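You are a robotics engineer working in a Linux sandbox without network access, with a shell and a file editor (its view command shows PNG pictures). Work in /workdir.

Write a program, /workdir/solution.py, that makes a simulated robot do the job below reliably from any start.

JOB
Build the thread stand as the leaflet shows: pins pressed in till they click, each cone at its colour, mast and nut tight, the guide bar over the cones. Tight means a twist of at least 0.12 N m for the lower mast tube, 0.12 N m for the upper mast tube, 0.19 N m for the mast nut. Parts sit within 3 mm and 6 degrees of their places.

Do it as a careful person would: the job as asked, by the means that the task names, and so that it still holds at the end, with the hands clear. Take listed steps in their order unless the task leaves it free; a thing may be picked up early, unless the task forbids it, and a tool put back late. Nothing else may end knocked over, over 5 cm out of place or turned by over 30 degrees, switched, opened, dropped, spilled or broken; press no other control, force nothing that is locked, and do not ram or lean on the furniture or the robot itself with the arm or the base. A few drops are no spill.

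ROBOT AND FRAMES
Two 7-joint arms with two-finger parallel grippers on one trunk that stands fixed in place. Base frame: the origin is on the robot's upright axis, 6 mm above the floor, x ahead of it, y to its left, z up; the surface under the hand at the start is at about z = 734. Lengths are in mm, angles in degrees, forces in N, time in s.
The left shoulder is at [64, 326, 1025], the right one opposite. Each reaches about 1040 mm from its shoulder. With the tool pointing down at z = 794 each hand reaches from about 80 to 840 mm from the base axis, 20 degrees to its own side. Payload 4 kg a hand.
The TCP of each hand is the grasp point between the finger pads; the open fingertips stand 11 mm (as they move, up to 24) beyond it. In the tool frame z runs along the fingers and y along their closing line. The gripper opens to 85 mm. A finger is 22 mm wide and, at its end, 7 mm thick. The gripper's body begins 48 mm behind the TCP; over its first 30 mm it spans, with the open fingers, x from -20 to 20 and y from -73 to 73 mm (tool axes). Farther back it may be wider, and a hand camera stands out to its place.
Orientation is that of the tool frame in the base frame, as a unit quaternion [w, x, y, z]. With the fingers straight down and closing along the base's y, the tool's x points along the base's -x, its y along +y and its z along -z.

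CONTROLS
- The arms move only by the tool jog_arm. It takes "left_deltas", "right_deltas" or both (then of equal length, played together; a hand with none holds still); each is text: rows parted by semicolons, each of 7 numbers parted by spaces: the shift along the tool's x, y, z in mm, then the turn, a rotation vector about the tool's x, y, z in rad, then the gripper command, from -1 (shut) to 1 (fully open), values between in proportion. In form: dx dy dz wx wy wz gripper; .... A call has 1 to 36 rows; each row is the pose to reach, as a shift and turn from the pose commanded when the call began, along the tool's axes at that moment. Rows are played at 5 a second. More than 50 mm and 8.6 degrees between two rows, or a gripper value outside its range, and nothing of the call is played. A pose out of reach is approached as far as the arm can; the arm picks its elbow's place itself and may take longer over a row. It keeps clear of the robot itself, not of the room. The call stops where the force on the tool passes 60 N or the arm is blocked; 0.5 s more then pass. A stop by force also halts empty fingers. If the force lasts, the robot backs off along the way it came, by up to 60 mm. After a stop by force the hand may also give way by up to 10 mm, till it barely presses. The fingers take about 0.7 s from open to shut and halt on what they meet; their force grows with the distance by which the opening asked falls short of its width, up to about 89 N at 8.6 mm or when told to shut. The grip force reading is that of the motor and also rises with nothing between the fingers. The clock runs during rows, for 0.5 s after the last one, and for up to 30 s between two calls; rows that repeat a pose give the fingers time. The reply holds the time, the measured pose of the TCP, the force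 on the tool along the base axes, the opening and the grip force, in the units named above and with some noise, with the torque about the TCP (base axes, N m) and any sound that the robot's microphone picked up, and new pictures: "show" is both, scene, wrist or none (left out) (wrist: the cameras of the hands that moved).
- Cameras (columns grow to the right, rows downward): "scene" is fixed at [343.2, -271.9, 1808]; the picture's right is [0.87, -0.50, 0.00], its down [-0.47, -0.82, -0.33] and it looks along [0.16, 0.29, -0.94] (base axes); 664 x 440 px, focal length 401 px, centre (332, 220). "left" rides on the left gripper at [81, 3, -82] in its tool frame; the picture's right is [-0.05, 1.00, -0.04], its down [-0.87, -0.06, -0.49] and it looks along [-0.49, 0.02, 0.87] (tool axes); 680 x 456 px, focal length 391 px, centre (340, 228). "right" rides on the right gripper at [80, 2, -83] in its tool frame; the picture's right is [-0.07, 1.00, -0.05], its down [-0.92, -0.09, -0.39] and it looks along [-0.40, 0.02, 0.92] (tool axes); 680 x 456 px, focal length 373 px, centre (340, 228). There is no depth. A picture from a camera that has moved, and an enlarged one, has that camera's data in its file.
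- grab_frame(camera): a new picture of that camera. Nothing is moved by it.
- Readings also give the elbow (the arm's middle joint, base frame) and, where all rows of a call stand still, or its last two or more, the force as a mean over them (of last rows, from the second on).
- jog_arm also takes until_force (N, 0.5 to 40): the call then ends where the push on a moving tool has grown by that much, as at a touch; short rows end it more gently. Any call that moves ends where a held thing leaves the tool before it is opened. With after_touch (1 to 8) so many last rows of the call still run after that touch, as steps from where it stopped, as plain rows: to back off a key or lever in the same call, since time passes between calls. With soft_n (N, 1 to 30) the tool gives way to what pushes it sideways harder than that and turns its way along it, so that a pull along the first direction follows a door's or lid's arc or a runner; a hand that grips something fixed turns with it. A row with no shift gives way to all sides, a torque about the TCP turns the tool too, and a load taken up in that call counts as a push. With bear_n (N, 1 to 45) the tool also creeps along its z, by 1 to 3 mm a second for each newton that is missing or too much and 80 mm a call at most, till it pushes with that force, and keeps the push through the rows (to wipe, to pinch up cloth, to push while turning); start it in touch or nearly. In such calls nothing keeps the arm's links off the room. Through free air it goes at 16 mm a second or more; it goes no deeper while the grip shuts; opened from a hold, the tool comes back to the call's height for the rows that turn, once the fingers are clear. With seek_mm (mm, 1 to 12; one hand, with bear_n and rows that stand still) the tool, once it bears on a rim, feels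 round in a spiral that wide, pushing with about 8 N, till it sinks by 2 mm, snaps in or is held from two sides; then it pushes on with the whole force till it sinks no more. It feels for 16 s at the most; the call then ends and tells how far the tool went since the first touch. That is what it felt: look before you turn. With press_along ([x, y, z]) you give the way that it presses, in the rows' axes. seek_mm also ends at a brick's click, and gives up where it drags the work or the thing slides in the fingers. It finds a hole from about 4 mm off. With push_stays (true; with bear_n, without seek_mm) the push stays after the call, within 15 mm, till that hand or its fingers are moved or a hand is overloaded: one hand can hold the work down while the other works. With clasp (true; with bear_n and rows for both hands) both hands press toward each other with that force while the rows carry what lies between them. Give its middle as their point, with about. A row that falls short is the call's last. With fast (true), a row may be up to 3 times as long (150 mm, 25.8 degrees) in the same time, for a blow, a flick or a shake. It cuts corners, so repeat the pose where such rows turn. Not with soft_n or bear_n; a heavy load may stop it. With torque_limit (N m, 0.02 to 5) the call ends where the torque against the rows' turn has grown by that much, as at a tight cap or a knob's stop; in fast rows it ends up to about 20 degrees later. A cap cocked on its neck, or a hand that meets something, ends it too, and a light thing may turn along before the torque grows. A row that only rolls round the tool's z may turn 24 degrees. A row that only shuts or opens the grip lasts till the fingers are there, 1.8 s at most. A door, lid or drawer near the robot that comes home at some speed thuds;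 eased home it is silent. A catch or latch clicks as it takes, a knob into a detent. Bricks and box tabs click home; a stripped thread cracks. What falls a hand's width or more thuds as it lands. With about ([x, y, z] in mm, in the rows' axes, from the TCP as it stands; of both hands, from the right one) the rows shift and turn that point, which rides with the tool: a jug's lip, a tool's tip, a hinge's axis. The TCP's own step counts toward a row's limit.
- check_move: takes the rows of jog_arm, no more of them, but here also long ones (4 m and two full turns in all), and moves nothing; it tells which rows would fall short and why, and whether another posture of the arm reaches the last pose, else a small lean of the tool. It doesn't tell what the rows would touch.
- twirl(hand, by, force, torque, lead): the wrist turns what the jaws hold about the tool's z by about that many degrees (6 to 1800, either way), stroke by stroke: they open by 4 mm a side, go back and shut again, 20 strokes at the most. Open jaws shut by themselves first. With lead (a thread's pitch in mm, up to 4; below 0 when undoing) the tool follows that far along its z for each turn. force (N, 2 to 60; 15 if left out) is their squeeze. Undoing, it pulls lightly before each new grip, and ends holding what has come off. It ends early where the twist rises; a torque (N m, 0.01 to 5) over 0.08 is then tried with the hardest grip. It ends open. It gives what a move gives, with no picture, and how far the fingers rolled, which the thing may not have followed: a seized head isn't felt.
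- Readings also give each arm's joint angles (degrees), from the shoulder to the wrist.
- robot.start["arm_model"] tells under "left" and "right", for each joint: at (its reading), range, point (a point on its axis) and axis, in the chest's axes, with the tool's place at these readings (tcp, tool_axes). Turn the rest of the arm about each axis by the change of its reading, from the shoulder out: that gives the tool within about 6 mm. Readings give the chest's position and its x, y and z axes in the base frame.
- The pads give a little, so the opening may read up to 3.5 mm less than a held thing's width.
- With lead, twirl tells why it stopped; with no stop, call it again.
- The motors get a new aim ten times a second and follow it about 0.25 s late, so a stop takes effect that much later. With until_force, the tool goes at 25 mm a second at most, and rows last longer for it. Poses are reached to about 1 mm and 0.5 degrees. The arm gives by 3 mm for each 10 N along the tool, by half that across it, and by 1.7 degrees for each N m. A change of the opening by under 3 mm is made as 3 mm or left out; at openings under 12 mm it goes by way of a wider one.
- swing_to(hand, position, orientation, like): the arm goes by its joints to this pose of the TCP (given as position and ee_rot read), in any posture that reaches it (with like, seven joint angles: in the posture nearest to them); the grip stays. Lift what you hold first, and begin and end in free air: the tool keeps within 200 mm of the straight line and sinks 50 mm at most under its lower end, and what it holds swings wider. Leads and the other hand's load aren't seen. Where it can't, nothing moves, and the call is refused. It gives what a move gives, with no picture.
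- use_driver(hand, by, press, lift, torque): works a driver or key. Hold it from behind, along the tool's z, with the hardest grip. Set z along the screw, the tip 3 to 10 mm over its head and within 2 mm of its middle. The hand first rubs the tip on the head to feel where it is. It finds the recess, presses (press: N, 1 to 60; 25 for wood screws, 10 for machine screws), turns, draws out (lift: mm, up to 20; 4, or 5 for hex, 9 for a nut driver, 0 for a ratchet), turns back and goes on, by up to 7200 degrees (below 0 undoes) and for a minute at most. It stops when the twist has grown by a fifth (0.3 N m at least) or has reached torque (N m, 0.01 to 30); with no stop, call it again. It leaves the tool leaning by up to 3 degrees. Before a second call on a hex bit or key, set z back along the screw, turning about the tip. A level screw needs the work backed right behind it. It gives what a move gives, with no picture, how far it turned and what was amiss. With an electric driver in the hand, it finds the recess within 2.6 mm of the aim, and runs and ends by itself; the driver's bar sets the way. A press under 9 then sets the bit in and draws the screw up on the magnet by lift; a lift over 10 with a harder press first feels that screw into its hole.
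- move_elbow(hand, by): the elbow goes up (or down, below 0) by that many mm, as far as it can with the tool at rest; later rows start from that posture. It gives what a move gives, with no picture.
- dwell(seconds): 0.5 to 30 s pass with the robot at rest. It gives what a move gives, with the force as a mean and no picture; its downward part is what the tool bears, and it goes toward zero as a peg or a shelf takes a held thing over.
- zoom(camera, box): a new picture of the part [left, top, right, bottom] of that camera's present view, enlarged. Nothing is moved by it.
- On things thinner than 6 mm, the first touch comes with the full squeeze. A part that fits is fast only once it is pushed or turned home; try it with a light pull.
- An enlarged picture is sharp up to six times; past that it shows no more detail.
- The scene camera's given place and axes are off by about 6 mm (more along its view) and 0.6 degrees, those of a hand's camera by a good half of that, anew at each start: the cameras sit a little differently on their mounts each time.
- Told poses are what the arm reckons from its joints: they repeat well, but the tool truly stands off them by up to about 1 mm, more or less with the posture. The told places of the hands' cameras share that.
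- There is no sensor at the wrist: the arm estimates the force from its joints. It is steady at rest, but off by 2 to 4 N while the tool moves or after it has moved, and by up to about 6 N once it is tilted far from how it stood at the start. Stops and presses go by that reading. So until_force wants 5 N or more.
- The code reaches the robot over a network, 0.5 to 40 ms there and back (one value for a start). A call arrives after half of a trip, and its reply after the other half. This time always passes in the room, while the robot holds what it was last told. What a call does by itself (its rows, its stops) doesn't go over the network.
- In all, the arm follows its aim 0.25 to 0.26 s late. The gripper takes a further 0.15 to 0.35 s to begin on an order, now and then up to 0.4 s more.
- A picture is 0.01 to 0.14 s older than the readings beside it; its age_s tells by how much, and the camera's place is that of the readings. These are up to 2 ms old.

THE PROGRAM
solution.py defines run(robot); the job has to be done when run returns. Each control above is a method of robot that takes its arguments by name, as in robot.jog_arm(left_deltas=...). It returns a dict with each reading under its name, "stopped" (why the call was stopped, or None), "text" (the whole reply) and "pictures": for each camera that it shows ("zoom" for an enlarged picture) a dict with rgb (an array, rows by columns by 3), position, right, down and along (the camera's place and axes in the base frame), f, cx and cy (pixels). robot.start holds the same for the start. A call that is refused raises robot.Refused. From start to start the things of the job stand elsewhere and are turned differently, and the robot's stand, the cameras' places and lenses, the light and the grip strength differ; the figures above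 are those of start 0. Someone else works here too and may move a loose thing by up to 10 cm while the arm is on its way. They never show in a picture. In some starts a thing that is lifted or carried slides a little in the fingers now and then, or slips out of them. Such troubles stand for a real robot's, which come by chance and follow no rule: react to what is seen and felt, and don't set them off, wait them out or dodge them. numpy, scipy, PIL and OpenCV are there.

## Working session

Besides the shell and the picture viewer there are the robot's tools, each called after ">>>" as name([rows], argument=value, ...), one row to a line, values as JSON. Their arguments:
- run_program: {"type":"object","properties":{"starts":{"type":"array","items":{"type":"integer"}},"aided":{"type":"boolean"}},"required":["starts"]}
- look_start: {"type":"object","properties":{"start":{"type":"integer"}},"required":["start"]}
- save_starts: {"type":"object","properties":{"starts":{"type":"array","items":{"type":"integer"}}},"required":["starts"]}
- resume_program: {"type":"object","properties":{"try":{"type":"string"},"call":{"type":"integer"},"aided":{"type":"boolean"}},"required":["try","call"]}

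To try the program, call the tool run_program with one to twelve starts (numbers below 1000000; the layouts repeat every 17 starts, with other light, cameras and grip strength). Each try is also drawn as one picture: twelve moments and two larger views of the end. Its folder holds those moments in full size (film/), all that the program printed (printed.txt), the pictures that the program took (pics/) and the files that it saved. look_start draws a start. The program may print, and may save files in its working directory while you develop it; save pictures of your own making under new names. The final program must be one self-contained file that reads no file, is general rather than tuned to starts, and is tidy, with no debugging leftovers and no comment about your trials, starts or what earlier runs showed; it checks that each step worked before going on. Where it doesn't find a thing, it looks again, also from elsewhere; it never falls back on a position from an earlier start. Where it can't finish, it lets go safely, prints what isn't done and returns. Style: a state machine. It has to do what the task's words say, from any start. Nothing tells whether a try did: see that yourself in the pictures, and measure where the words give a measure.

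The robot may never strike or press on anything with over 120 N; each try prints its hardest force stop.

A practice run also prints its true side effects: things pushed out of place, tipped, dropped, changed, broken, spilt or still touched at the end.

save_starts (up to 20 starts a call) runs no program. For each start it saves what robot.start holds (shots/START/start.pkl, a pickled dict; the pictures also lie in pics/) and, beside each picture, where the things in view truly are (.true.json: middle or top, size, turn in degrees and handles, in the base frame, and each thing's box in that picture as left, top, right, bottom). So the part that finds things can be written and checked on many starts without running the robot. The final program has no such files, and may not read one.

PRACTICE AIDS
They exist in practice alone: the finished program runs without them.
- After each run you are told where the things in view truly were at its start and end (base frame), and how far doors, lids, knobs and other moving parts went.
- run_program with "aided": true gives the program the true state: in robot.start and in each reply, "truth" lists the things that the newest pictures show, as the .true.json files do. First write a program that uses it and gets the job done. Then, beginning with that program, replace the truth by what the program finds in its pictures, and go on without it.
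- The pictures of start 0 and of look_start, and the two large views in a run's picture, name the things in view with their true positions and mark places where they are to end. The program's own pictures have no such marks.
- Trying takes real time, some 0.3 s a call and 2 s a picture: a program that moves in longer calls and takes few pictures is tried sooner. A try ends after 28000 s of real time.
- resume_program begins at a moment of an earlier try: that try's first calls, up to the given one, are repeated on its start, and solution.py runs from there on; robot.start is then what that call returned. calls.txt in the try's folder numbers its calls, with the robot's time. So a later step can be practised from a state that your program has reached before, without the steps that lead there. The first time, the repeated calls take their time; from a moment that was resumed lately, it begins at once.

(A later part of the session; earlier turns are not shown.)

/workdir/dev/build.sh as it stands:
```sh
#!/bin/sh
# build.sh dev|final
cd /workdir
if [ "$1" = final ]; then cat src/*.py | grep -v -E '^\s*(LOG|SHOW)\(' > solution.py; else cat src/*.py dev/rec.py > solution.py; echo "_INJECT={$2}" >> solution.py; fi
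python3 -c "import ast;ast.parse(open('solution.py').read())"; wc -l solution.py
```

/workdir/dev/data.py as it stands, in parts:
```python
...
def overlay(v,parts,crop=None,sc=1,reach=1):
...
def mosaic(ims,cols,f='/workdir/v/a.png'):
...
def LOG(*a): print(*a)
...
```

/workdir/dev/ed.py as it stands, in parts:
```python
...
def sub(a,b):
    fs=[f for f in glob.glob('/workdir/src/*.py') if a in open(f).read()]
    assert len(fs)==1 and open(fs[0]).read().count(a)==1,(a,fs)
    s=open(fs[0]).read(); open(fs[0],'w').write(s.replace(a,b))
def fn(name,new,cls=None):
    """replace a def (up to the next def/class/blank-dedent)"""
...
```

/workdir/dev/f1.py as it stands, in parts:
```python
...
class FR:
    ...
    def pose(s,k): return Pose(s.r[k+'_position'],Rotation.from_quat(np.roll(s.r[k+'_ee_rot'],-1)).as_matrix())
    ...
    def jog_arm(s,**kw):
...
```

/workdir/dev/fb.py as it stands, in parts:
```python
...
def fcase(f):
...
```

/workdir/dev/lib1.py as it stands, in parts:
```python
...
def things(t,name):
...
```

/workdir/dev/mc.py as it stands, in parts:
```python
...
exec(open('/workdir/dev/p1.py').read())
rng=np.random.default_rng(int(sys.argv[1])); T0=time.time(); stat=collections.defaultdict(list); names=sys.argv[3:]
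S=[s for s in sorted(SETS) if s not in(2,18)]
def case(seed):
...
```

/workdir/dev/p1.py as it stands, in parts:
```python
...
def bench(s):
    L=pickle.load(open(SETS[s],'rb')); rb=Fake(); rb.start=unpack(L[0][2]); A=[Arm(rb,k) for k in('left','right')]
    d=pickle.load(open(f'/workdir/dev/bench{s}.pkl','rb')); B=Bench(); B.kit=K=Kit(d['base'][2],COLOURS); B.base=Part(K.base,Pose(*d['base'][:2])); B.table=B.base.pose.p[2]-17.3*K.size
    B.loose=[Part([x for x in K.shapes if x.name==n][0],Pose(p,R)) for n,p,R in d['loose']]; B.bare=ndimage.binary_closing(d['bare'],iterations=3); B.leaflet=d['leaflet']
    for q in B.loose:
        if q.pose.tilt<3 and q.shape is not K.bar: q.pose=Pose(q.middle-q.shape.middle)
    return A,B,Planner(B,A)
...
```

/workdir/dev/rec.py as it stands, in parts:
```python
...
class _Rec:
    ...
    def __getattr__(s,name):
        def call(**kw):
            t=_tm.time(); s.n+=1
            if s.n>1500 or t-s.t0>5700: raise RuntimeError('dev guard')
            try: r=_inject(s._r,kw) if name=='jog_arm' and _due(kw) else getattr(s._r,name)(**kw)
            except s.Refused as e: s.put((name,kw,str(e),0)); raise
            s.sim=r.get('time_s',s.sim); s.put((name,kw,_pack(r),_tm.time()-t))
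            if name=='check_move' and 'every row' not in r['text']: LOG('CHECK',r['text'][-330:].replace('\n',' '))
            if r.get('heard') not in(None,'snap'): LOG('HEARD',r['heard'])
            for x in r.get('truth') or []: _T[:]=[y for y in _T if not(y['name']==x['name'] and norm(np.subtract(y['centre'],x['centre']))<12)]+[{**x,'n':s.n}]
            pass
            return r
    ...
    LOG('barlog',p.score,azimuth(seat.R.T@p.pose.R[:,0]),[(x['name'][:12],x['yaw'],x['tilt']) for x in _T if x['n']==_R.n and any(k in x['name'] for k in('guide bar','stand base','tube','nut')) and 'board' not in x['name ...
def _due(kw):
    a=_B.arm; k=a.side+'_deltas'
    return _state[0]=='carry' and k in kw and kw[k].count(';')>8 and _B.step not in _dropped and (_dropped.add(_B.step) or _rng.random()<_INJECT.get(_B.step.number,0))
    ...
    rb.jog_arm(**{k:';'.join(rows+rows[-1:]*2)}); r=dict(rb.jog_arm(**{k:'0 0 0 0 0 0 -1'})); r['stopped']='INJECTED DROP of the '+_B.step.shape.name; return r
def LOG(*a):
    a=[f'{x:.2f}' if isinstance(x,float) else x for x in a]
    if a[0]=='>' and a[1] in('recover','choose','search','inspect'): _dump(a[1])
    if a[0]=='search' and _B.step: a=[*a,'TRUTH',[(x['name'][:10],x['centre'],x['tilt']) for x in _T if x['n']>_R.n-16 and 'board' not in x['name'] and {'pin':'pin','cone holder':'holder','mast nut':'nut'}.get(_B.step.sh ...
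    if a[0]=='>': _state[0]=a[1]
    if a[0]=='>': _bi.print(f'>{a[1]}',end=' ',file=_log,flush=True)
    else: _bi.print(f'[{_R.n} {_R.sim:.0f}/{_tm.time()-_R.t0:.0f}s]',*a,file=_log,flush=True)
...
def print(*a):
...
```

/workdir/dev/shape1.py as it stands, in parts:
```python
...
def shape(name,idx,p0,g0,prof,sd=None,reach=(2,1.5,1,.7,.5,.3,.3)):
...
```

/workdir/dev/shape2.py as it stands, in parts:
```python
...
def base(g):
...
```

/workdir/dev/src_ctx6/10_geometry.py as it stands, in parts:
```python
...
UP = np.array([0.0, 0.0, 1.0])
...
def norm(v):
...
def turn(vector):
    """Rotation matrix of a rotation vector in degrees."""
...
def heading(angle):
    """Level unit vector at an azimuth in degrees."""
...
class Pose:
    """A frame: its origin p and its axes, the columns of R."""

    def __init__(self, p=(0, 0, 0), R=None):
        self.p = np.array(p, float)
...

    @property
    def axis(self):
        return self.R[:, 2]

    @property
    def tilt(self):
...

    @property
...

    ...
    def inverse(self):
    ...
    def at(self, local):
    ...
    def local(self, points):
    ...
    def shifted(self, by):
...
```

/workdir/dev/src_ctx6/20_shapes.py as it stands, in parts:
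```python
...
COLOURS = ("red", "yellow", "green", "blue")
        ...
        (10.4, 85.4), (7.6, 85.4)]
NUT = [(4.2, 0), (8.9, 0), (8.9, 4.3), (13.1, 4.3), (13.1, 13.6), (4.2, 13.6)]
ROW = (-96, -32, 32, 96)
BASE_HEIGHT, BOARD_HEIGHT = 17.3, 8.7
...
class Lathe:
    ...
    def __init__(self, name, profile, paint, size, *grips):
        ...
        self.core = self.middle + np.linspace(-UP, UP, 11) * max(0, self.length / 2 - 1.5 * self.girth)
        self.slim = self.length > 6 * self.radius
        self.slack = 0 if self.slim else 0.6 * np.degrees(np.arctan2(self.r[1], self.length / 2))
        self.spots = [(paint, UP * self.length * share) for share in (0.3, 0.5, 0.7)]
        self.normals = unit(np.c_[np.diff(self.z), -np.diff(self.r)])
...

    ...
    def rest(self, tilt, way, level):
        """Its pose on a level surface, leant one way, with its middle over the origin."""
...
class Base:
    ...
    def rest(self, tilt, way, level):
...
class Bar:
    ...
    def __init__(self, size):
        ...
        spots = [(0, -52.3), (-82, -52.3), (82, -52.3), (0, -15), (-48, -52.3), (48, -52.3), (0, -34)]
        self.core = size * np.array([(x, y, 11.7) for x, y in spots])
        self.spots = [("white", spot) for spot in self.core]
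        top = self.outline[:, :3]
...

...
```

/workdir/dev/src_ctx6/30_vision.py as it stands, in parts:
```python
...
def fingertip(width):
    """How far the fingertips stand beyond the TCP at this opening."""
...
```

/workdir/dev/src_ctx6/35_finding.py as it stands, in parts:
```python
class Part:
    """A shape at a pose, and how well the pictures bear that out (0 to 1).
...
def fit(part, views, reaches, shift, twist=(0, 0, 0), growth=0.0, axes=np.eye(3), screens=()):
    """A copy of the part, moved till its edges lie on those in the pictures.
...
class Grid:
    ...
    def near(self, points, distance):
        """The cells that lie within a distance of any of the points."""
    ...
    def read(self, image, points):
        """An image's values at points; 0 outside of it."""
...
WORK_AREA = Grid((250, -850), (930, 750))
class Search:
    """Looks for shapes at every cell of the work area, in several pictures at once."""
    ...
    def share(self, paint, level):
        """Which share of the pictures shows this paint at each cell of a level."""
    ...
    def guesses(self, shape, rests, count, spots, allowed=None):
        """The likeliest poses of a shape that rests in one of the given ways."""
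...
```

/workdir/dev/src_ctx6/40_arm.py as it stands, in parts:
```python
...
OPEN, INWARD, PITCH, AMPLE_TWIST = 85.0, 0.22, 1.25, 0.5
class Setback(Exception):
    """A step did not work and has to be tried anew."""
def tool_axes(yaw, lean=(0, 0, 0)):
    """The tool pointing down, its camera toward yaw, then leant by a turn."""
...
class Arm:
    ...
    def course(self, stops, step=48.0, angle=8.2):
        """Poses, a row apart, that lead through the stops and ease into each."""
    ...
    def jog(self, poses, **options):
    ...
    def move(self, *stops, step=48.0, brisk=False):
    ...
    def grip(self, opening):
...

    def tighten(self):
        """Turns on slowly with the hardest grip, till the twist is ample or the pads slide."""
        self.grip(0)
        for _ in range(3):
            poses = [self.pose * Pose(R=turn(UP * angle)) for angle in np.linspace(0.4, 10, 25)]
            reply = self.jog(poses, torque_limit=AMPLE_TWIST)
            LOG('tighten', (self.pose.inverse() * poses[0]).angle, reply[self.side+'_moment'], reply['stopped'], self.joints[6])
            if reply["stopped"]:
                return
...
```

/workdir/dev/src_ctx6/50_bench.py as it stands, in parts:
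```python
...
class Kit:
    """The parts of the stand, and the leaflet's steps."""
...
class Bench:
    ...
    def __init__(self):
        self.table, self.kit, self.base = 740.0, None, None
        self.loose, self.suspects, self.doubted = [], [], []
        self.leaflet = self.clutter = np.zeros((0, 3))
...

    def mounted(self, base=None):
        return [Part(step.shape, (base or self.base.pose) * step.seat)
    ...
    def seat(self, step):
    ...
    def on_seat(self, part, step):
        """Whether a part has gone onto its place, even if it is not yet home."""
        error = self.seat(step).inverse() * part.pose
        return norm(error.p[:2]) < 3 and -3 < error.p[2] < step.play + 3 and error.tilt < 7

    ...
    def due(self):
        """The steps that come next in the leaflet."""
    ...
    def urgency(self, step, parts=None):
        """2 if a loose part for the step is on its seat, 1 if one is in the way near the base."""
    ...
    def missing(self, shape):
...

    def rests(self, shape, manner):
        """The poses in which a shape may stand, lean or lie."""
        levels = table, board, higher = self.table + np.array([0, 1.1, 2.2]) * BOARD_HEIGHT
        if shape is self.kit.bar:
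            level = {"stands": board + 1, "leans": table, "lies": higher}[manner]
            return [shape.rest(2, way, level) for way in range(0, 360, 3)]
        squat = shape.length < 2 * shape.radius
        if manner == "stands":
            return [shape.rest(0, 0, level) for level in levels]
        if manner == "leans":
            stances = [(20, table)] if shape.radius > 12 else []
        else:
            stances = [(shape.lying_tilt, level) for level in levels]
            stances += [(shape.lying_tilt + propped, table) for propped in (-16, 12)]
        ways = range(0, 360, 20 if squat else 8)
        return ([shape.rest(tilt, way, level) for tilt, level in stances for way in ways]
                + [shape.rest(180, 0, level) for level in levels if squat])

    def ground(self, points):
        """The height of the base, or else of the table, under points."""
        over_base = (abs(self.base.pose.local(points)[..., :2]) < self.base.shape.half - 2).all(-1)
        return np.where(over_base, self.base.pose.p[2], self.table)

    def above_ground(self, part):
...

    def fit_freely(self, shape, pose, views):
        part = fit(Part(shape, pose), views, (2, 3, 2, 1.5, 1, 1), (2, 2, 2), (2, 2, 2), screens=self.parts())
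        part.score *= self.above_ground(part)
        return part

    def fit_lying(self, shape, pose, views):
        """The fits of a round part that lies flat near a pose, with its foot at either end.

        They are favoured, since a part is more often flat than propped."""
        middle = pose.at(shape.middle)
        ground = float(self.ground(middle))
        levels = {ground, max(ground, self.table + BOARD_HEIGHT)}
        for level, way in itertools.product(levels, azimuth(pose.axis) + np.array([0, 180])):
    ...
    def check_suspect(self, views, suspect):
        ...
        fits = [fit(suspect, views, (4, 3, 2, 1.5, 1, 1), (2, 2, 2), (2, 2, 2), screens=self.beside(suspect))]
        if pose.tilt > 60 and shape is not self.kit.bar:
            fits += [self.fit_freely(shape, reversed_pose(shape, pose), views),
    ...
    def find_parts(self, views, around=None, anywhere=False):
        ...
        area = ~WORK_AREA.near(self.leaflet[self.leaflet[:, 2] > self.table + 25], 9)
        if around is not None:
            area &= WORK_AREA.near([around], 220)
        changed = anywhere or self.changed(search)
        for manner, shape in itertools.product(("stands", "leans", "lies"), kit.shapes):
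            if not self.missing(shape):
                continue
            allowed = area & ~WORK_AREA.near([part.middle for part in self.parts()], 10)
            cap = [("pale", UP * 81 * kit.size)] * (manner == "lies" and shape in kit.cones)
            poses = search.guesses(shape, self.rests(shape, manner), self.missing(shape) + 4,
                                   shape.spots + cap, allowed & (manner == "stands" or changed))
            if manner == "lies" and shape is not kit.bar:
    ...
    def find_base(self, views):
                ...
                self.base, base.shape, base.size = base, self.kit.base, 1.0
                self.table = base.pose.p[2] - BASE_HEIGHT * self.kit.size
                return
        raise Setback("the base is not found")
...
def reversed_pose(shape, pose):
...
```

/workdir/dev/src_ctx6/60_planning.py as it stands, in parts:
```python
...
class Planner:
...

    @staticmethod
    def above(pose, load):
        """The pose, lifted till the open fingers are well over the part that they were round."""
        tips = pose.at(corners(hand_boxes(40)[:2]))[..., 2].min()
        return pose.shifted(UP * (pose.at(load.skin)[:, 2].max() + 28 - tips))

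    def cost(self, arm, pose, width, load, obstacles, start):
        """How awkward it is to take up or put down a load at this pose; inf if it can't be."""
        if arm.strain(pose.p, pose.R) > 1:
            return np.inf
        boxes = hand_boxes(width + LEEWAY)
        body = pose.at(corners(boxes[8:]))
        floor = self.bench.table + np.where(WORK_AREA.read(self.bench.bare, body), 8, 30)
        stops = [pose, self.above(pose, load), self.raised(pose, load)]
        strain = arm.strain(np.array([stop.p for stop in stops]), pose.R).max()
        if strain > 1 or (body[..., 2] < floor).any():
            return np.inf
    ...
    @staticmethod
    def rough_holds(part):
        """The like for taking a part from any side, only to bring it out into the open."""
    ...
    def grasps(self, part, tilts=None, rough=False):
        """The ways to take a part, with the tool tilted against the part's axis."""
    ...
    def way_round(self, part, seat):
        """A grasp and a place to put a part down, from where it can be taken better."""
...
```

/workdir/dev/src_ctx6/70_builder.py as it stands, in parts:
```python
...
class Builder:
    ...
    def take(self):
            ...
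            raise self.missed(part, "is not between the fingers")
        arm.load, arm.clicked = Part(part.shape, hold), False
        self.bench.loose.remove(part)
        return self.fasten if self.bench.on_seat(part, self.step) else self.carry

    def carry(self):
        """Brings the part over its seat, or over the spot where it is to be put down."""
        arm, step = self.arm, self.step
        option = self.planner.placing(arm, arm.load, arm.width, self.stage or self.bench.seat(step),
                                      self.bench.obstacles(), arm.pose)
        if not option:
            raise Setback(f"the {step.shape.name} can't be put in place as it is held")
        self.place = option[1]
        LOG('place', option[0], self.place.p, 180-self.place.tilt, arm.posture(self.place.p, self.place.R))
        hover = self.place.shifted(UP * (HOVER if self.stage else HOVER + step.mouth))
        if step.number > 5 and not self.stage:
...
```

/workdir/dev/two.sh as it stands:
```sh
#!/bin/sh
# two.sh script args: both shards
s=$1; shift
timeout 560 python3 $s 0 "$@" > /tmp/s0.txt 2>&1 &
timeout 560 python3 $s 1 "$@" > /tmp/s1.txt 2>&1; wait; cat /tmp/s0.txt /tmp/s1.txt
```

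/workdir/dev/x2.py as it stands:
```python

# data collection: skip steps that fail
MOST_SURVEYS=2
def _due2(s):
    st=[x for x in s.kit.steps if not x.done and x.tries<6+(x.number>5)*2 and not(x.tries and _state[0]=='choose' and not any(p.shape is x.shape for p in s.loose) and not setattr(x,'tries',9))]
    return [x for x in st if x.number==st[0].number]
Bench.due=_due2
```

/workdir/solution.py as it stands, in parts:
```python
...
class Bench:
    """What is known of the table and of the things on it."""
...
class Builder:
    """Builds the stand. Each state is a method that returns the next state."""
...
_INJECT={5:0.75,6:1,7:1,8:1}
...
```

```bash
cd /workdir && cat > /tmp/e.py <<'E'
exec(open('dev/ed.py').read())
sub("NUT = [(4.2, 0), (8.9, 0), (8.9, 4.3),","NUT = [(4.2, 0), (8.1, 0), (8.1, 4.3),")
fn('fit_freely','''
    def fit_freely(self, shape, pose, views):
        """The fit near a pose. The nut's faces look much alike, so it is tried either way up."""
        poses = [pose]
        if shape is self.kit.nut:
            poses.append(reversed_pose(shape, pose).shifted(pose.axis * shape.z[2]))
        parts = [fit(Part(shape, pose), views, (2, 3, 2, 1.5, 1, 1), (2, 2, 2), (2, 2, 2),
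                     screens=self.parts()) for pose in poses]
        part = max(parts, key=lambda part: part.score * (1 - 0.05 * part.pose.axis[2]))
        part.score *= self.above_ground(part)
        return part
''')
sub("        if pose.tilt > 60 and shape is not self.kit.bar:","        if shape is self.kit.nut or pose.tilt > 60 and shape is not self.kit.bar:")
fn('tighten','''
    def tighten(self):
        """Turns on slowly with the hardest grip, till the twist is ample or the pads slide."""
        self.grip(0)
        poses = [self.pose * Pose(R=turn(UP * angle)) for angle in np.cumsum(np.linspace(0.4, 1.2, 36))]
        reply = self.jog(poses, torque_limit=AMPLE_TWIST)
        LOG('tighten', (self.pose.inverse() * poses[0]).angle, reply[self.side+'_moment'], reply['stopped'], self.joints[6])
''')
fn('rough_holds','''
    @staticmethod
    def rough_holds(part):
        """The like for pinching a part anywhere, only to bring it out into the open."""
        skin = part.skin
        for spot, yaw, tilt in itertools.product(part.pose.at(part.shape.handles), range(0, 360, 10),
                                                 range(-60, 61, 15)):
            R = tool_axes(yaw, heading(yaw + 90.0) * tilt)
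            x, y, z = ((skin - spot) @ R).T
            for aside in (0, -7, 7):
                across = y[(abs(x - aside) < 12) & (z < 12)]
                width = np.ptp(across) if len(across) else OPEN
                if 5 < width < OPEN - 6:
                    offset = R @ [aside, across.min() + width / 2, 6 - fingertip(width)]
                    yield Pose(spot + offset, R), width, spot[None], width / 2 + norm(spot - part.middle) / 4
''')
sub("""        self.slim = self.length > 6 * self.radius
""","""        self.slim = self.length > 6 * self.radius
        self.handles = np.linspace(UP * 6, UP * (self.length - 6), 5) if self.slim else [self.middle]
""")
sub("        self.core = size * np.array([(x, y, 11.7) for x, y in spots])\n","        self.core = self.handles = size * np.array([(x, y, 11.7) for x, y in spots])\n")
E
python3 /tmp/e.py; cat >> dev/data.py <<'E'
_state0=state
def state(run,n):
    b=_state0(run,n); K=b.bench.kit; N=Kit(K.size,[c.name.split()[0] for c in K.cones])
    for s,t in zip(K.shapes+[K.base],N.shapes+[N.base]): s.__dict__.update(t.__dict__)
    return b
E
cat > /tmp/a.py <<'E'
exec(open('dev/mc.py').read().replace("names=sys.argv[3:]","names=[]"))
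if sys.argv[1]=='0':
    b=state('024_start150',501); B=b.bench; P=b.planner; p=[q for q in B.loose+B.suspects if q.shape is B.kit.upper][0]; t=time.time()
    g,s=P.way_round(p,B.seat(B.due()[0])); print('150',g and (g.cost,g.width,180-g.pose.tilt,p.pose.local(g.pose.p)),time.time()-t)
for seed in [10,48,118,124,130,174,41,131][int(sys.argv[1])::2]:
    s,A,B,P,st,part,on=case(seed); t=time.time(); g,stage=P.way_round(part,B.seat(st))
    print(seed,s,st.shape.name,B.base.pose.local(part.middle).round(),round(part.pose.tilt),g and (round(g.cost,1),round(g.width),g.rough),len(P.grasps(part,rough=True)),round(time.time()-t))
E
dev/two.sh /tmp/a.py
```

```text
150 (np.float64(3.799822889626698), np.float64(8.661494712713763), np.float64(14.999999999999972), array([ -6.68, -21.86, 121.9 ])) 11.520114183425903
10 30 mast nut [-54.  13.  13.] 90 None 0 5
118 24 mast nut [-26.  42.   7.] 180 None 0 4
130 29 cone holder [-34.  13.  13.] 110 (np.float64(8.2), 40, True) 2 4
41 28 mast nut [54. 12.  7.] 180 None 0 4
48 20 cone holder [ 39. -50.  13.] 110 (np.float64(8.3), 41, True) 2 2
124 32 upper mast tube [-69.  33.   8.] 93 (np.float64(3.4), 29, True) 72 21
174 23 mast nut [-67.  14.  13.] 90 None 0 6
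131 25 yellow cone [-166.   27.    5.] 97 None 0 3
```

```bash
cd /workdir && cat > /tmp/e.py <<'E'
exec(open('dev/ed.py').read())
fn('rests','''
    def rests(self, shape, manner):
        """The poses in which a shape may stand, lean, lie, or be wedged between other things."""
        levels = table, board, higher = self.table + np.array([0, 1.1, 2.2]) * BOARD_HEIGHT
        if shape is self.kit.bar:
            level = {"stands": board + 1, "leans": table, "lies": higher, "wedged": higher + 91}[manner]
            return [shape.rest(2, way, level) for way in range(0, 360, 3)]
        squat = shape.length < 2 * shape.radius
        if manner == "stands":
            stances = [(0, level) for level in levels]
        elif manner == "leans":
            stances = [(20, table)] * (shape.radius > 12) + [(180, level) for level in levels if squat]
        elif manner == "lies":
            stances = [(shape.lying_tilt, level) for level in levels]
            stances += [(shape.lying_tilt + propped, table) for propped in (-16, 12)]
        elif shape.slim:
            stances = itertools.product(range(10, 180, 10), (table, board, self.base.pose.p[2] - 1))
        else:
            stances = itertools.product(range(18, 180, 18), table + np.arange(0, 20 + shape.length, 6))
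        step = 20 if squat or manner == "wedged" and not shape.slim else 8
        return [shape.rest(tilt, way, level) for tilt, level in stances
                for way in np.arange(0, 360, step / (np.sin(np.radians(tilt)) + 1e-9) ** 0.5)]
''')
sub('''itertools.product(("stands", "leans", "lies"), kit.shapes)''','''itertools.product(("stands", "leans", "lies", "wedged"), kit.shapes)''')
sub('''(manner == "lies" and shape in kit.cones)''','''(manner in ("lies", "wedged") and shape in kit.cones)''')
E
python3 /tmp/e.py; timeout 500 python3 dev/fb0.py '024*'
```

```text
024_start137 187 lower mast tube [588.0, -379.0, 791.0] 0
024_start137 297 red thread cone [419.0, -353.0, 760.0] 95
024_start137 358 green thread cone [619.0, -278.0, 752.0] 95
024_start137 383 green thread cone [536.0, 10.0, 752.0] 95
024_start137 559 upper mast tube [521.0, -253.0, 739.0] 93
024_start137 629 thread guide bar [653.0, 40.0, 744.0] 0
024_start137 672 mast nut [544.0, -209.0, 738.0] 180
024_start137 696 mast nut [428.0, -180.0, 744.0] 90
024_start137 722 mast nut [500.0, 34.0, 738.0] 0
024_start138 86 spool pin [623.0, -188.0, 762.0] 93
024_start138 180 spool pin [630.0, -221.0, 791.0] 20
024_start138 243 spool pin [630.0, -221.0, 791.0] 20
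024_start138 366 spool pin [625.0, -193.0, 762.0] 93
024_start138 410 spool pin [657.0, -177.0, 762.0] 93
024_start138 450 spool pin [655.0, -184.0, 762.0] 93
024_start138 484 spool pin [538.0, -85.0, 744.0] 93
024_start138 675 blue thread cone [615.0, -368.0, 769.0] 95
024_start138 699 blue thread cone [538.0, -84.0, 760.0] 95
024_start138 748 green thread cone [775.0, -497.0, 760.0] 95
024_start138 772 green thread cone [541.0, -85.0, 760.0] 95
024_start138 819 yellow thread cone [639.0, -231.0, 806.0] 0
024_start138 849 red thread cone [466.0, -500.0, 769.0] 95
024_start138 886 upper mast tube [573.0, -405.0, 809.0] 0
024_start138 931 thread guide bar [769.0, 40.0, 755.0] 0
024_start138 953 thread guide bar [544.0, -68.0, 745.0] 4
024_start138 986 thread guide bar [531.0, -38.0, 745.0] 4
024_start149 325 blue thread cone [558.0, 181.0, 784.0] 0
024_start149 365 green thread cone [597.0, -37.0, 764.0] 95
024_start149 388 green thread cone [493.0, 129.0, 764.0] 95
024_start149 435 yellow thread cone [458.0, -137.0, 764.0] 95
024_start149 477 red thread cone [756.0, -173.0, 793.0] 0
024_start149 498 red thread cone [519.0, -11.0, 808.0] 1
024_start149 528 upper mast tube [572.0, 51.0, 820.0] 0
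024_start149 685 thread guide bar [582.0, 469.0, 758.0] 4
024_start150 404 yellow thread cone [588.0, -20.0, 816.0] 1
024_start150 475 upper mast tube [631.0, 3.0, 774.0] 93
024_start150 501 upper mast tube [631.0, 3.0, 774.0] 93
024_start150 755 thread guide bar [762.0, 296.0, 764.0] 4
024_start150 901 thread guide bar [580.0, 117.0, 755.0] 4
024_start150 1048 thread guide bar [580.0, 116.0, 755.0] 4
024_start150 1195 thread guide bar [582.0, 117.0, 755.0] 4
024_start150 1342 thread guide bar [583.0, 118.0, 755.0] 4
024_start150 1489 thread guide bar [582.0, 117.0, 755.0] 4
```

```bash
cd /workdir && rm dev/cases/024_150_1[0-9]*.pkl; dev/two.sh dev/fb.py 024_138 024_137_06 024_137_07
```

```text
024_137_0629 guide bar rank 0 0.83 err [ 0 10 -1] 1 | other [] 0 1s
Traceback (most recent call last):
  File "/workdir/dev/fb.py", line 14, in <module>
    B.find_parts(V,around=b.spot[:2]); C=[p for p in B.loose if p not in old]+B.suspects if 'suspects' in Bench().__dict__ else sorted(C,key=lambda p:-p.score)
    ~~~~~~~~~~~~^^^^^^^^^^^^^^^^^^^^^
  File "/workdir/src/50_bench.py", line 219, in find_parts
    poses = search.guesses(shape, self.rests(shape, manner), self.missing(shape) + 4,
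                                  ~~~~~~~~~~^^^^^^^^^^^^^^^
  File "/workdir/src/50_bench.py", line 129, in rests
    stances = [(20, table)] * (shape.radius > 12) + [(180, level) for level in levels if squat]
              ~~~~~~~~~~~~~~^~~~~~~~~~~~~~~~~~~~~
TypeError: can't multiply sequence by non-int of type 'numpy.bool'
024_137_0672 mast nut rank 0 0.63 err [0 1 0] -0 | other [] 0 1s
024_137_0722 mast nut rank 0 0.68 err [-1  0  1] 0 | other [] 0 1s
Traceback (most recent call last):
  File "/workdir/dev/fb.py", line 14, in <module>
    B.find_parts(V,around=b.spot[:2]); C=[p for p in B.loose if p not in old]+B.suspects if 'suspects' in Bench().__dict__ else sorted(C,key=lambda p:-p.score)
    ~~~~~~~~~~~~^^^^^^^^^^^^^^^^^^^^^
  File "/workdir/src/50_bench.py", line 219, in find_parts
    poses = search.guesses(shape, self.rests(shape, manner), self.missing(shape) + 4,
                                  ~~~~~~~~~~^^^^^^^^^^^^^^^
  File "/workdir/src/50_bench.py", line 129, in rests
    stances = [(20, table)] * (shape.radius > 12) + [(180, level) for level in levels if squat]
              ~~~~~~~~~~~~~~^~~~~~~~~~~~~~~~~~~~~
TypeError: can't multiply sequence by non-int of type 'numpy.bool'
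```

```bash
cd /workdir && cat > /tmp/e.py <<'E'
exec(open('dev/ed.py').read())
sub("""            stances = [(20, table)] * (shape.radius > 12) + [(180, level) for level in levels if squat]
""","""            stances = [] if shape.slim else [(20, table), *((180, level) for level in levels if squat)]
""")
E
python3 /tmp/e.py; python3 -c "
exec(open('dev/data.py').read())
print([(s.name,s.slim,round(s.slack)) for s in Kit(1,COLOURS).shapes])"; dev/two.sh dev/fb.py 024_138 024_137_06
```

```text
[('red cone', np.False_, 16), ('yellow cone', np.False_, 16), ('green cone', np.False_, 16), ('blue cone', np.False_, 16), ('upper mast tube', np.True_, 0), ('lower mast tube', np.True_, 0), ('cone holder', np.False_, 30), ('guide bar', False, 0), ('pin', np.True_, 0), ('mast nut', np.False_, 30)]
024_137_0629 guide bar rank 0 0.83 err [ 0 10 -1] 1 | other [] 0 1s
024_137_0696 mast nut rank 0 0.65 err [0 1 0] 0 | other [] 0 12s
024_138_0180 pin rank 0 0.58 err [ 0  0 -1] -0 | other [] 0 59s
024_138_0366 pin rank 0 0.45 err [ 0  0 -1] 0 | other [] 0 9s
024_138_0450 pin rank 0 0.38 err [-1 -1 -1] 0 | other [(0.27, 619, -19, 744)] 1 73s
024_138_0675 blue cone rank 0 0.54 err [ 0 -1 -1] 2 | other [] 0 4s
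024_138_0748 green con rank 0 0.52 err [-1  0  0] 2 | other [] 0 3s
024_138_0819 yellow co rank 0 0.69 err [ 0  0 -1] 0 | other [] 0 0s
024_138_0886 upper mas rank 0 0.57 err [ 0  0 -1] 0 | other [] 0 0s
024_138_0953 guide bar rank 0 0.75 err [-10   0  -1] 0 | other [] 0 1s
024_137_0672 mast nut rank 0 0.63 err [0 1 0] -0 | other [] 0 1s
024_138_0086 pin rank 0 0.38 err [-1  0 -1] 0 | other [(0.22, 410, -291, 753)] 2 61s
024_138_0243 pin rank 0 0.56 err [ 1  0 -1] -0 | other [] 0 58s
024_138_0410 pin rank 0 0.41 err [ 0  0 -1] 0 | other [(0.33, 592, 16, 744)] 2 76s
024_138_0484 pin rank 0 0.34 err [0 0 0] -0 | other [] 0 81s
024_138_0699 blue cone rank 0 0.59 err [1 0 0] 2 | other [] 0 3s
024_138_0772 green con rank 0 0.63 err [ 1 -1  0] 2 | other [] 0 3s
024_138_0849 red cone rank 0 0.62 err [ 0  0 -1] 2 | other [] 0 3s
024_138_0931 guide bar rank 0 0.79 err [-9  6 -1] 1 | other [] 0 1s
024_138_0986 guide bar rank 0 0.76 err [-10  -1  -1] 1 | other [] 0 1s
```

```bash
cd /workdir && python3 dev/calls.py 024_start149 846 853 | cut -c1-160; python3 dev/calls.py 024_start138 440 450 | cut -c1-160
```

```text
846 jog_a l 14 {'until_force': 8} t1600 p 581.2 73.9 987.2 | j 12 43 -31 59 21 83 41 | F -2 -0 -1 | w 36.4  
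847 jog_a l 1  t1601 p 581.3 73.9 987.3 | j 12 43 -31 59 21 83 41 | F -2 -0 -1 | w 26.0  
849 jog_a l 13 {'fast': False} t1605 p 586.0 85.4 1018.2 | j 9 44 -40 54 26 89 74 | F -1 -1 -22 | w 25.7  
850 grab_frame l
851 zoom r
852 jog_a l 1  t1606 p 585.6 85.7 1018.4 | j 9 44 -40 54 26 89 74 | F -1 0 -23 | w 25.7  
440 jog_a r 20 {'fast': False} t586 p 647.2 -217.7 921.9 | j -11 42 -14 77 -21 57 50 | F -2 1 -1 | w 19.2  
441 jog_a r 11 {'fast': False} t588 p 647.8 -213.8 822.2 | j -20 53 -28 83 -16 42 91 | F -2 0 -1 | w 19.2  
442 zoom r
443 jog_a r 15 {'until_force': 8} t592 p 647.3 -213.2 782.3 | j -20 57 -28 84 -15 38 93 | F -2 -0 1 | w 19.2  
444 jog_a r 1  t593 p 646.2 -213.0 782.0 | j -20 57 -28 84 -15 37 93 | F -4 0 2 | w 7.5  
446 jog_a l 7 {'fast': True} t595 p 603.9 260.3 1167.1 | j -17 33 -6 53 -38 98 -87 | F -0 -3 -0 | w 85.2  
448 jog_a r 27 {'fast': False} t596 p 646.9 -212.9 891.2 | j -20 47 -27 81 -17 50 88 | F -2 0 -2 | w 0.0 stopped in row 4 (right hand): the held thing left the 
449 jog_a r 1  t597 p 647.0 -212.9 891.4 | j -20 47 -27 81 -17 50 88 | F -2 0 -2 | w 0.0  
450 jog_a r 1  t598 p 647.0 -212.9 891.3 | j -20 47 -27 81 -17 50 88 | F -2 0 -2 | w 10.8  
```

```bash
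cd /workdir && cat > /tmp/e.py <<'E'
exec(open('dev/ed.py').read())
import re
for f in glob.glob('src/*.py'):
    s=open(f).read(); s=re.sub(r'arm\.lower\(','arm.feel(',s); open(f,'w').write(s)
fn('lower','''
    def feel(self, pose):
        """Goes slowly toward a pose. Tells whether something has stopped it."""
        stopped = self.jog(self.course([self.pose, pose], 3.5)[:36], until_force=8)["stopped"]
        if stopped and "force" not in stopped:
            raise Setback(f"the {self.side} arm {stopped}")
        return bool(stopped)
''')
sub("""        arm.load, arm.clicked = Part(part.shape, hold), False
        self.bench.loose.remove(part)
        return self.fasten if self.bench.on_seat(part, self.step) else self.carry
""","""        arm.load, arm.clicked = Part(part.shape, hold), False
        self.bench.loose.remove(part)
        return (self.carry, self.ease_out, self.fasten)[self.bench.urgency(self.step, [part])]

    def ease_out(self):
        \"\"\"Lifts a fallen part gently off the stand, and leaves it if it is caught there.\"\"\"
        arm, start = self.arm, self.arm.pose
        if not arm.feel(start.shifted(UP * 40)):
            return self.carry
        arm.move(start, step=4)
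        arm.load = None
        self.planner.failed.append(self.grasp.pose)
        raise Setback(f"the {self.step.shape.name} is caught")
""")
sub("and -3 < error.p[2] < step.play + 3","and -5 < error.p[2] < step.play + 3")
sub("""        if around is not None:
            area &= WORK_AREA.near([around], 220)
        changed = anywhere or self.changed(search)
        for manner, shape in itertools.product(("stands", "leans", "lies", "wedged"), kit.shapes):
            if not self.missing(shape):
                continue
            allowed = area & ~WORK_AREA.near([part.middle for part in self.parts()], 10)
""","""        near = WORK_AREA.near([self.base.middle if around is None else around], 220)
        area &= around is None or near
        changed = area & (anywhere or self.changed(search))
        areas = {"stands": area, "leans": changed, "lies": changed, "wedged": changed & near}
        for manner, shape in itertools.product(areas, kit.shapes):
            if not self.missing(shape) or manner == "wedged" and shape not in lost:
                continue
            allowed = areas[manner] & ~WORK_AREA.near([part.middle for part in self.parts()], 10)
""")
sub("""shape.spots + cap, allowed & (manner == "stands" or changed))""","""shape.spots + cap, allowed)""")
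s=open('dev/rec.py').read()
a=s.index('def _due(kw)'); b=s.index('def LOG(')
s=s[:a]+'''_count=collections.Counter(); _LATE=False
def _due(kw):
    a=_B.arm; k=a.side+'_deltas'
    if not(_state[0]=='carry' and k in kw): return False
    if _LATE:
        end=a.pose.at([float(x) for x in kw[k].split(';')[-1].split()[:3]])
        if _B.stage or kw[k].count(';')<2 or norm((end-_B.place.p)[:2])>14 or _count[_B.step]+_rng.random()>_INJECT.get(_B.step.number,0): return False
        _count[_B.step]+=1; _B.step.tries=0; _B.setbacks=0; _B.step.tries=1; return True
    return kw[k].count(';')>8 and _B.step not in _dropped and (_dropped.add(_B.step) or _rng.random()<_INJECT.get(_B.step.number,0))
def _inject(rb,kw):
    k=_B.arm.side+'_deltas'; rows=kw[k].split(';'); n=int(len(rows)*_rng.uniform(.4,.95))
    if _LATE: rows+=rows[-1:]*3; n=max(3,len(rows)-int(_rng.integers(2,11)))
    rows=[r if i<n-3 else ' '.join(r.split()[:6]+[str(min(1,(_B.arm.width+14)/42.5-1))]) for i,r in enumerate(rows[:n])]
    rb.jog_arm(**{k:';'.join((rows+rows[-1:]*2)[:36])}); r=dict(rb.jog_arm(**{k:'0 0 0 0 0 0 -1'})); r['stopped']='INJECTED DROP of the '+_B.step.shape.name; return r
'''+s[b:]
open('dev/rec.py','w').write(s)
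E
python3 /tmp/e.py; dev/two.sh dev/fb.py 024_138_0180 024_149 024_150_0[45]; timeout 250 python3 dev/f1.py 0 28 28 2>&1 | tail -3 | cut -c1-300
```

```text
024_138_0180 pin rank 0 0.58 err [ 0  0 -1] -0 | other [] 0 61s
024_149_0365 green con rank 0 0.53 err [0 0 2] 2 | other [] 0 3s
024_149_0435 yellow co rank 0 0.51 err [0 1 2] 2 | other [] 0 15s
024_149_0498 red cone rank 0 0.69 err [0 0 0] -1 | other [] 0 0s
024_149_0685 guide bar rank 0 0.73 err [-6 -7 -1] 1 | other [] 0 1s
024_150_0475 upper mas rank 0 0.50 err [0 0 0] -0 | other [] 0 4s
024_149_0325 blue cone rank 0 0.69 err [0 1 0] 0 | other [] 0 1s
024_149_0388 green con rank 0 0.61 err [1 1 2] 2 | other [] 0 3s
024_149_0477 red cone rank 0 0.64 err [0 0 0] 0 | other [] 0 1s
024_149_0528 upper mas rank 0 0.31 err [-6 -3  2] 8 | other [(0.2, 580, 76, 917)] 1 101s
024_150_0404 yellow co rank 0 0.64 err [1 0 0] -1 | other [] 0 0s
024_150_0501 upper mas rank 0 0.44 err [ 0 -1  0] 0 | other [] 0 4s
The thread stand is built.
28: ('drag', (65, array([-61.08,  22.23,   0.  ])), array([653.2 ,  75.62, 748.89])) piL1.6 piL0.9 piL0.7 piL0.7 loR2.2 loL0.8 hoL0.7 hoL1.3 hoL0.2 hoL1.1 blR1.4 grR0.7 yeR1.0 reR0.2 upR2.0 upL1.4 guL0.9 nuR2.7 nuL1.5 sim 522s real 20s
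```

```bash
cd /workdir && cat > /tmp/a.py <<'E'
exec(open('dev/fb.py').read())
b,B,V,x=fcase('dev/cases/024_149_0528.pkl'); sh=b.step.shape; p=Part(sh,Pose(x['centre']-sh.middle))
f=B.fit_freely(sh,p.pose,V); print(f.score,f.support,f.middle,f.pose.tilt); S=Search(V)
for paint,s in sh.spots: q=f.pose.at(s); print(WORK_AREA.read(S.share(paint,4*round(q[2]/4)),q))
print([g.p for g in S.guesses(sh,B.rests(sh,'stands'),5,sh.spots)])
mosaic([overlay(v,[f],(f.middle,70),300) for v in V],4)
E
timeout 300 python3 /tmp/a.py
```

```text
0.4746055924865572 0.5447986198804814 [572.28  51.79 820.23] 0.35774237161020683
1.0
1.0
0.75
[array([572.  ,  52.  , 754.07]), array([846.  ,  32.  , 754.07]), array([588. ,  16. , 744.5]), array([544.  ,  36.  , 754.07]), array([824.  ,  38.  , 754.07])]
```

View /workdir/v/a.png

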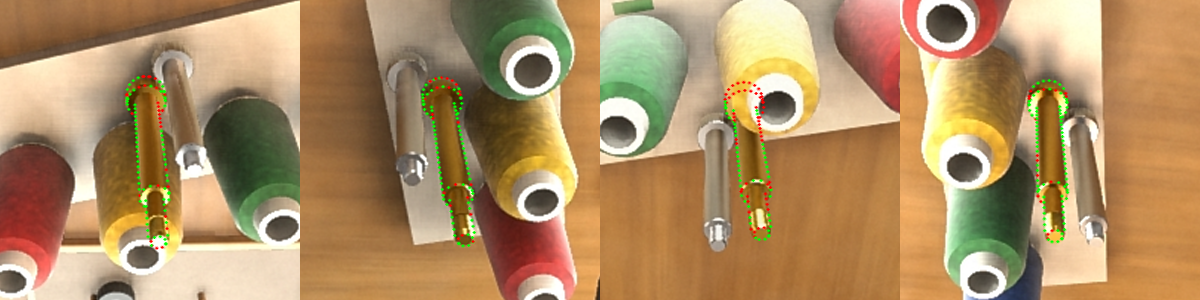

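```bash
cd /workdir && cat > /tmp/e.py <<'E'
exec(open('dev/ed.py').read())
sub("""        self.table, self.kit, self.base = 740.0, None, None
""","""        self.kit = self.base = None
""")
sub("""    def mounted(self, base=None):""","""    @property
    def table(self):
        return self.base.pose.p[2] - BASE_HEIGHT * self.kit.size if self.base else 740.0

    def mounted(self, base=None):""")
sub("""                self.table = base.pose.p[2] - BASE_HEIGHT * self.kit.size
""","")
sub("np.array([0, 1.1, 2.2]) * BOARD_HEIGHT","np.array([0, 1.1, 2.1]) * BOARD_HEIGHT")
E
python3 /tmp/e.py; sed -i 's/; B.table=B.base.pose.p\[2\]-17.3\*K.size//' dev/p1.py; grep -n "\.table *=" dev/f1.py dev/mc.py src/*; dev/two.sh dev/fb.py 024_149_0528 024_137_0[1-5];  cat dev/f1.py | head -40
```

```text
dev/f1.py:41:    def fb(v): b.bench.kit,b.bench.base,b.bench.table=B0.kit,B0.base,B0.table
src/35_finding.py:50:        self.table = np.c_[offsets / span, agree, lengths * view.shows(self.points)]
024_137_0187 lower mas rank 0 0.50 err [0 0 0] 0 | other [] 0 1s
024_137_0358 green con rank 0 0.53 err [0 0 1] 2 | other [] 0 3s
024_137_0559 upper mas rank 0 0.42 err [-1  0  0] 0 | other [(0.16, 583, -166, 905)] 1 8s
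024_137_0297 red cone rank 0 0.60 err [0 0 1] 2 | other [] 0 3s
024_137_0383 green con rank 0 0.63 err [ 0 -1  1] 2 | other [] 0 3s
024_149_0528 upper mas rank 0 0.47 err [0 1 0] 0 | other [] 0 1s
# kinematic dry run of the state machine
exec(open('/workdir/dev/p1.py').read())
class FR:
    class Refused(Exception): pass
    def __init__(s,start): s.start=start; s.r=dict(start); s.t=0; s.B=None
    def pose(s,k): return Pose(s.r[k+'_position'],Rotation.from_quat(np.roll(s.r[k+'_ee_rot'],-1)).as_matrix())
    def set(s,k,P):
        a=s.B.arms[k=='right']; s.r[k+'_position']=P.p; s.r[k+'_ee_rot']=np.roll(Rotation.from_matrix(P.R).as_quat(),1); s.r[k+'_joint angles']=[0,20,0,70,0,80,-a.sign*a.posture(P.p,P.R)[2]]
    def rows(s,kw):
        k='left' if 'left_deltas' in kw else 'right'; R=np.array([[float(x) for x in r.split()] for r in kw[k+'_deltas'].split(';')]); assert len(R)<=36
        return k,R,[s.pose(k)*Pose(r[:3],turn(np.degrees(r[3:6]))) for r in R]
    def check_move(s,**kw):
        k,R,P=s.rows(kw); a=s.B.arms[k=='right']; m=max(a.strain(p.p,p.R) for p in P)
        if m>1.2: LOG('!!check',m,[np.round(a.posture(p.p,p.R)) for p in P if a.strain(p.p,p.R)==m][0])
        return {'text':'every row is in reach' if m<=1.2 else ''}
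    def jog_arm(s,**kw):
        k,R,P=s.rows(kw); f=3 if kw.get('fast') else 1; B=s.B
        for a,b in zip([s.pose(k)]+P,P): assert norm(a.p-b.p)<50*f and np.degrees(Rotation.from_matrix(a.R.T@b.R).magnitude())<8.6*f,(a.p,b.p)
        s.set(k,P[-1]); s.t+=len(R)/5+.5; w=(R[-1,6]+1)*42.5
        if 'until_force' in kw and B.arm.load: s.set(k,B.place)
        s.r[k+'_width']=w or (B.grasp.width if B.grasp else 7.6); return {**s.r,'stopped':None,'text':'snap','heard':'snap' if 'bear_n' in kw else None}
    def swing_to(s,hand,position,orientation,like): s.set(hand,Pose(position,Rotation.from_quat(np.roll(orientation,-1)).as_matrix())); return s.r
    def twirl(s,**k): return {**s.r,'stopped':'torque asked for','fingers rolled':2}
class FV:
    camera=Pose()
    def blank(*a): pass
Arm.snap=lambda *a:FV()
def fit(part,*a,**k): p=Part(part.shape,part.pose); p.support=.6; p.score=.6-1e-4*abs(wrap(azimuth(p.pose.R[:,0])-yaw0)); return p
def LOG(*a):
    global o
    if VERB: print(*a)
    if a[0] in('drag','!!check'): o+=f' {a}'
    if a[0]=='PLAN': o+=f' {a[1].replace("cone h","h").replace("mast n","n")[:2]}{a[2][0].upper()}{a[3]:.1f}'+('>ST' if a[10] is not None else '')
def SHOW(*a): pass
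calibrate=refine_calibration=lambda *a:None
sel=[int(a) for a in sys.argv[2:]] or [s for s in sorted(SETS) if s not in(2,18)]; VERB=len(sel)==1
for s in sel[int(sys.argv[1])::2]:
    A,B0,P=bench(s); rb=FR(A[0].robot.start); b=rb.B=Builder(rb); o=f'{s}:'; t=time.time(); yaw0=azimuth(B0.base.pose.R[:,0]); B0.base.score=.7
    for q in B0.loose: q.score=.6
    find_leaflet=lambda *a:B0.leaflet
```

```bash
cd /workdir && sed -i 's/b.bench.kit,b.bench.base,b.bench.table=B0.kit,B0.base,B0.table/b.bench.kit,b.bench.base=B0.kit,B0.base/' dev/f1.py && cat >> dev/x2.py <<'E'
_survey0=Builder.survey
def survey(s):
    if s.step: return s.choose
    return _survey0(s)
Builder.survey=survey
def _due3(s):
    st=_due2(s)
    return [x for x in st if not x.onto or x.onto.done] or (st and not [setattr(x,'tries',9) for x in st][0] and _due3(s))
Bench.due=_due3
E
dev/build.sh dev "2:0.25,3:1,4:0.5,5:0.75,6:1,7:2,8:1"; echo "_LATE=True" >> solution.py; cat dev/x2.py >> solution.py; sed -i 's/t-s.t0>5700/t-s.t0>6300/' solution.py; timeout 250 python3 dev/f1.py 0 28 28 2>&1 | tail -2 | cut -c1-100
```

```text
2064 solution.py
The thread stand is built.
28: ('drag', (65, array([-61.08,  22.23,   0.  ])), array([653.2 ,  75.62, 748.89])) piL1.6 piL0.9 p
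```

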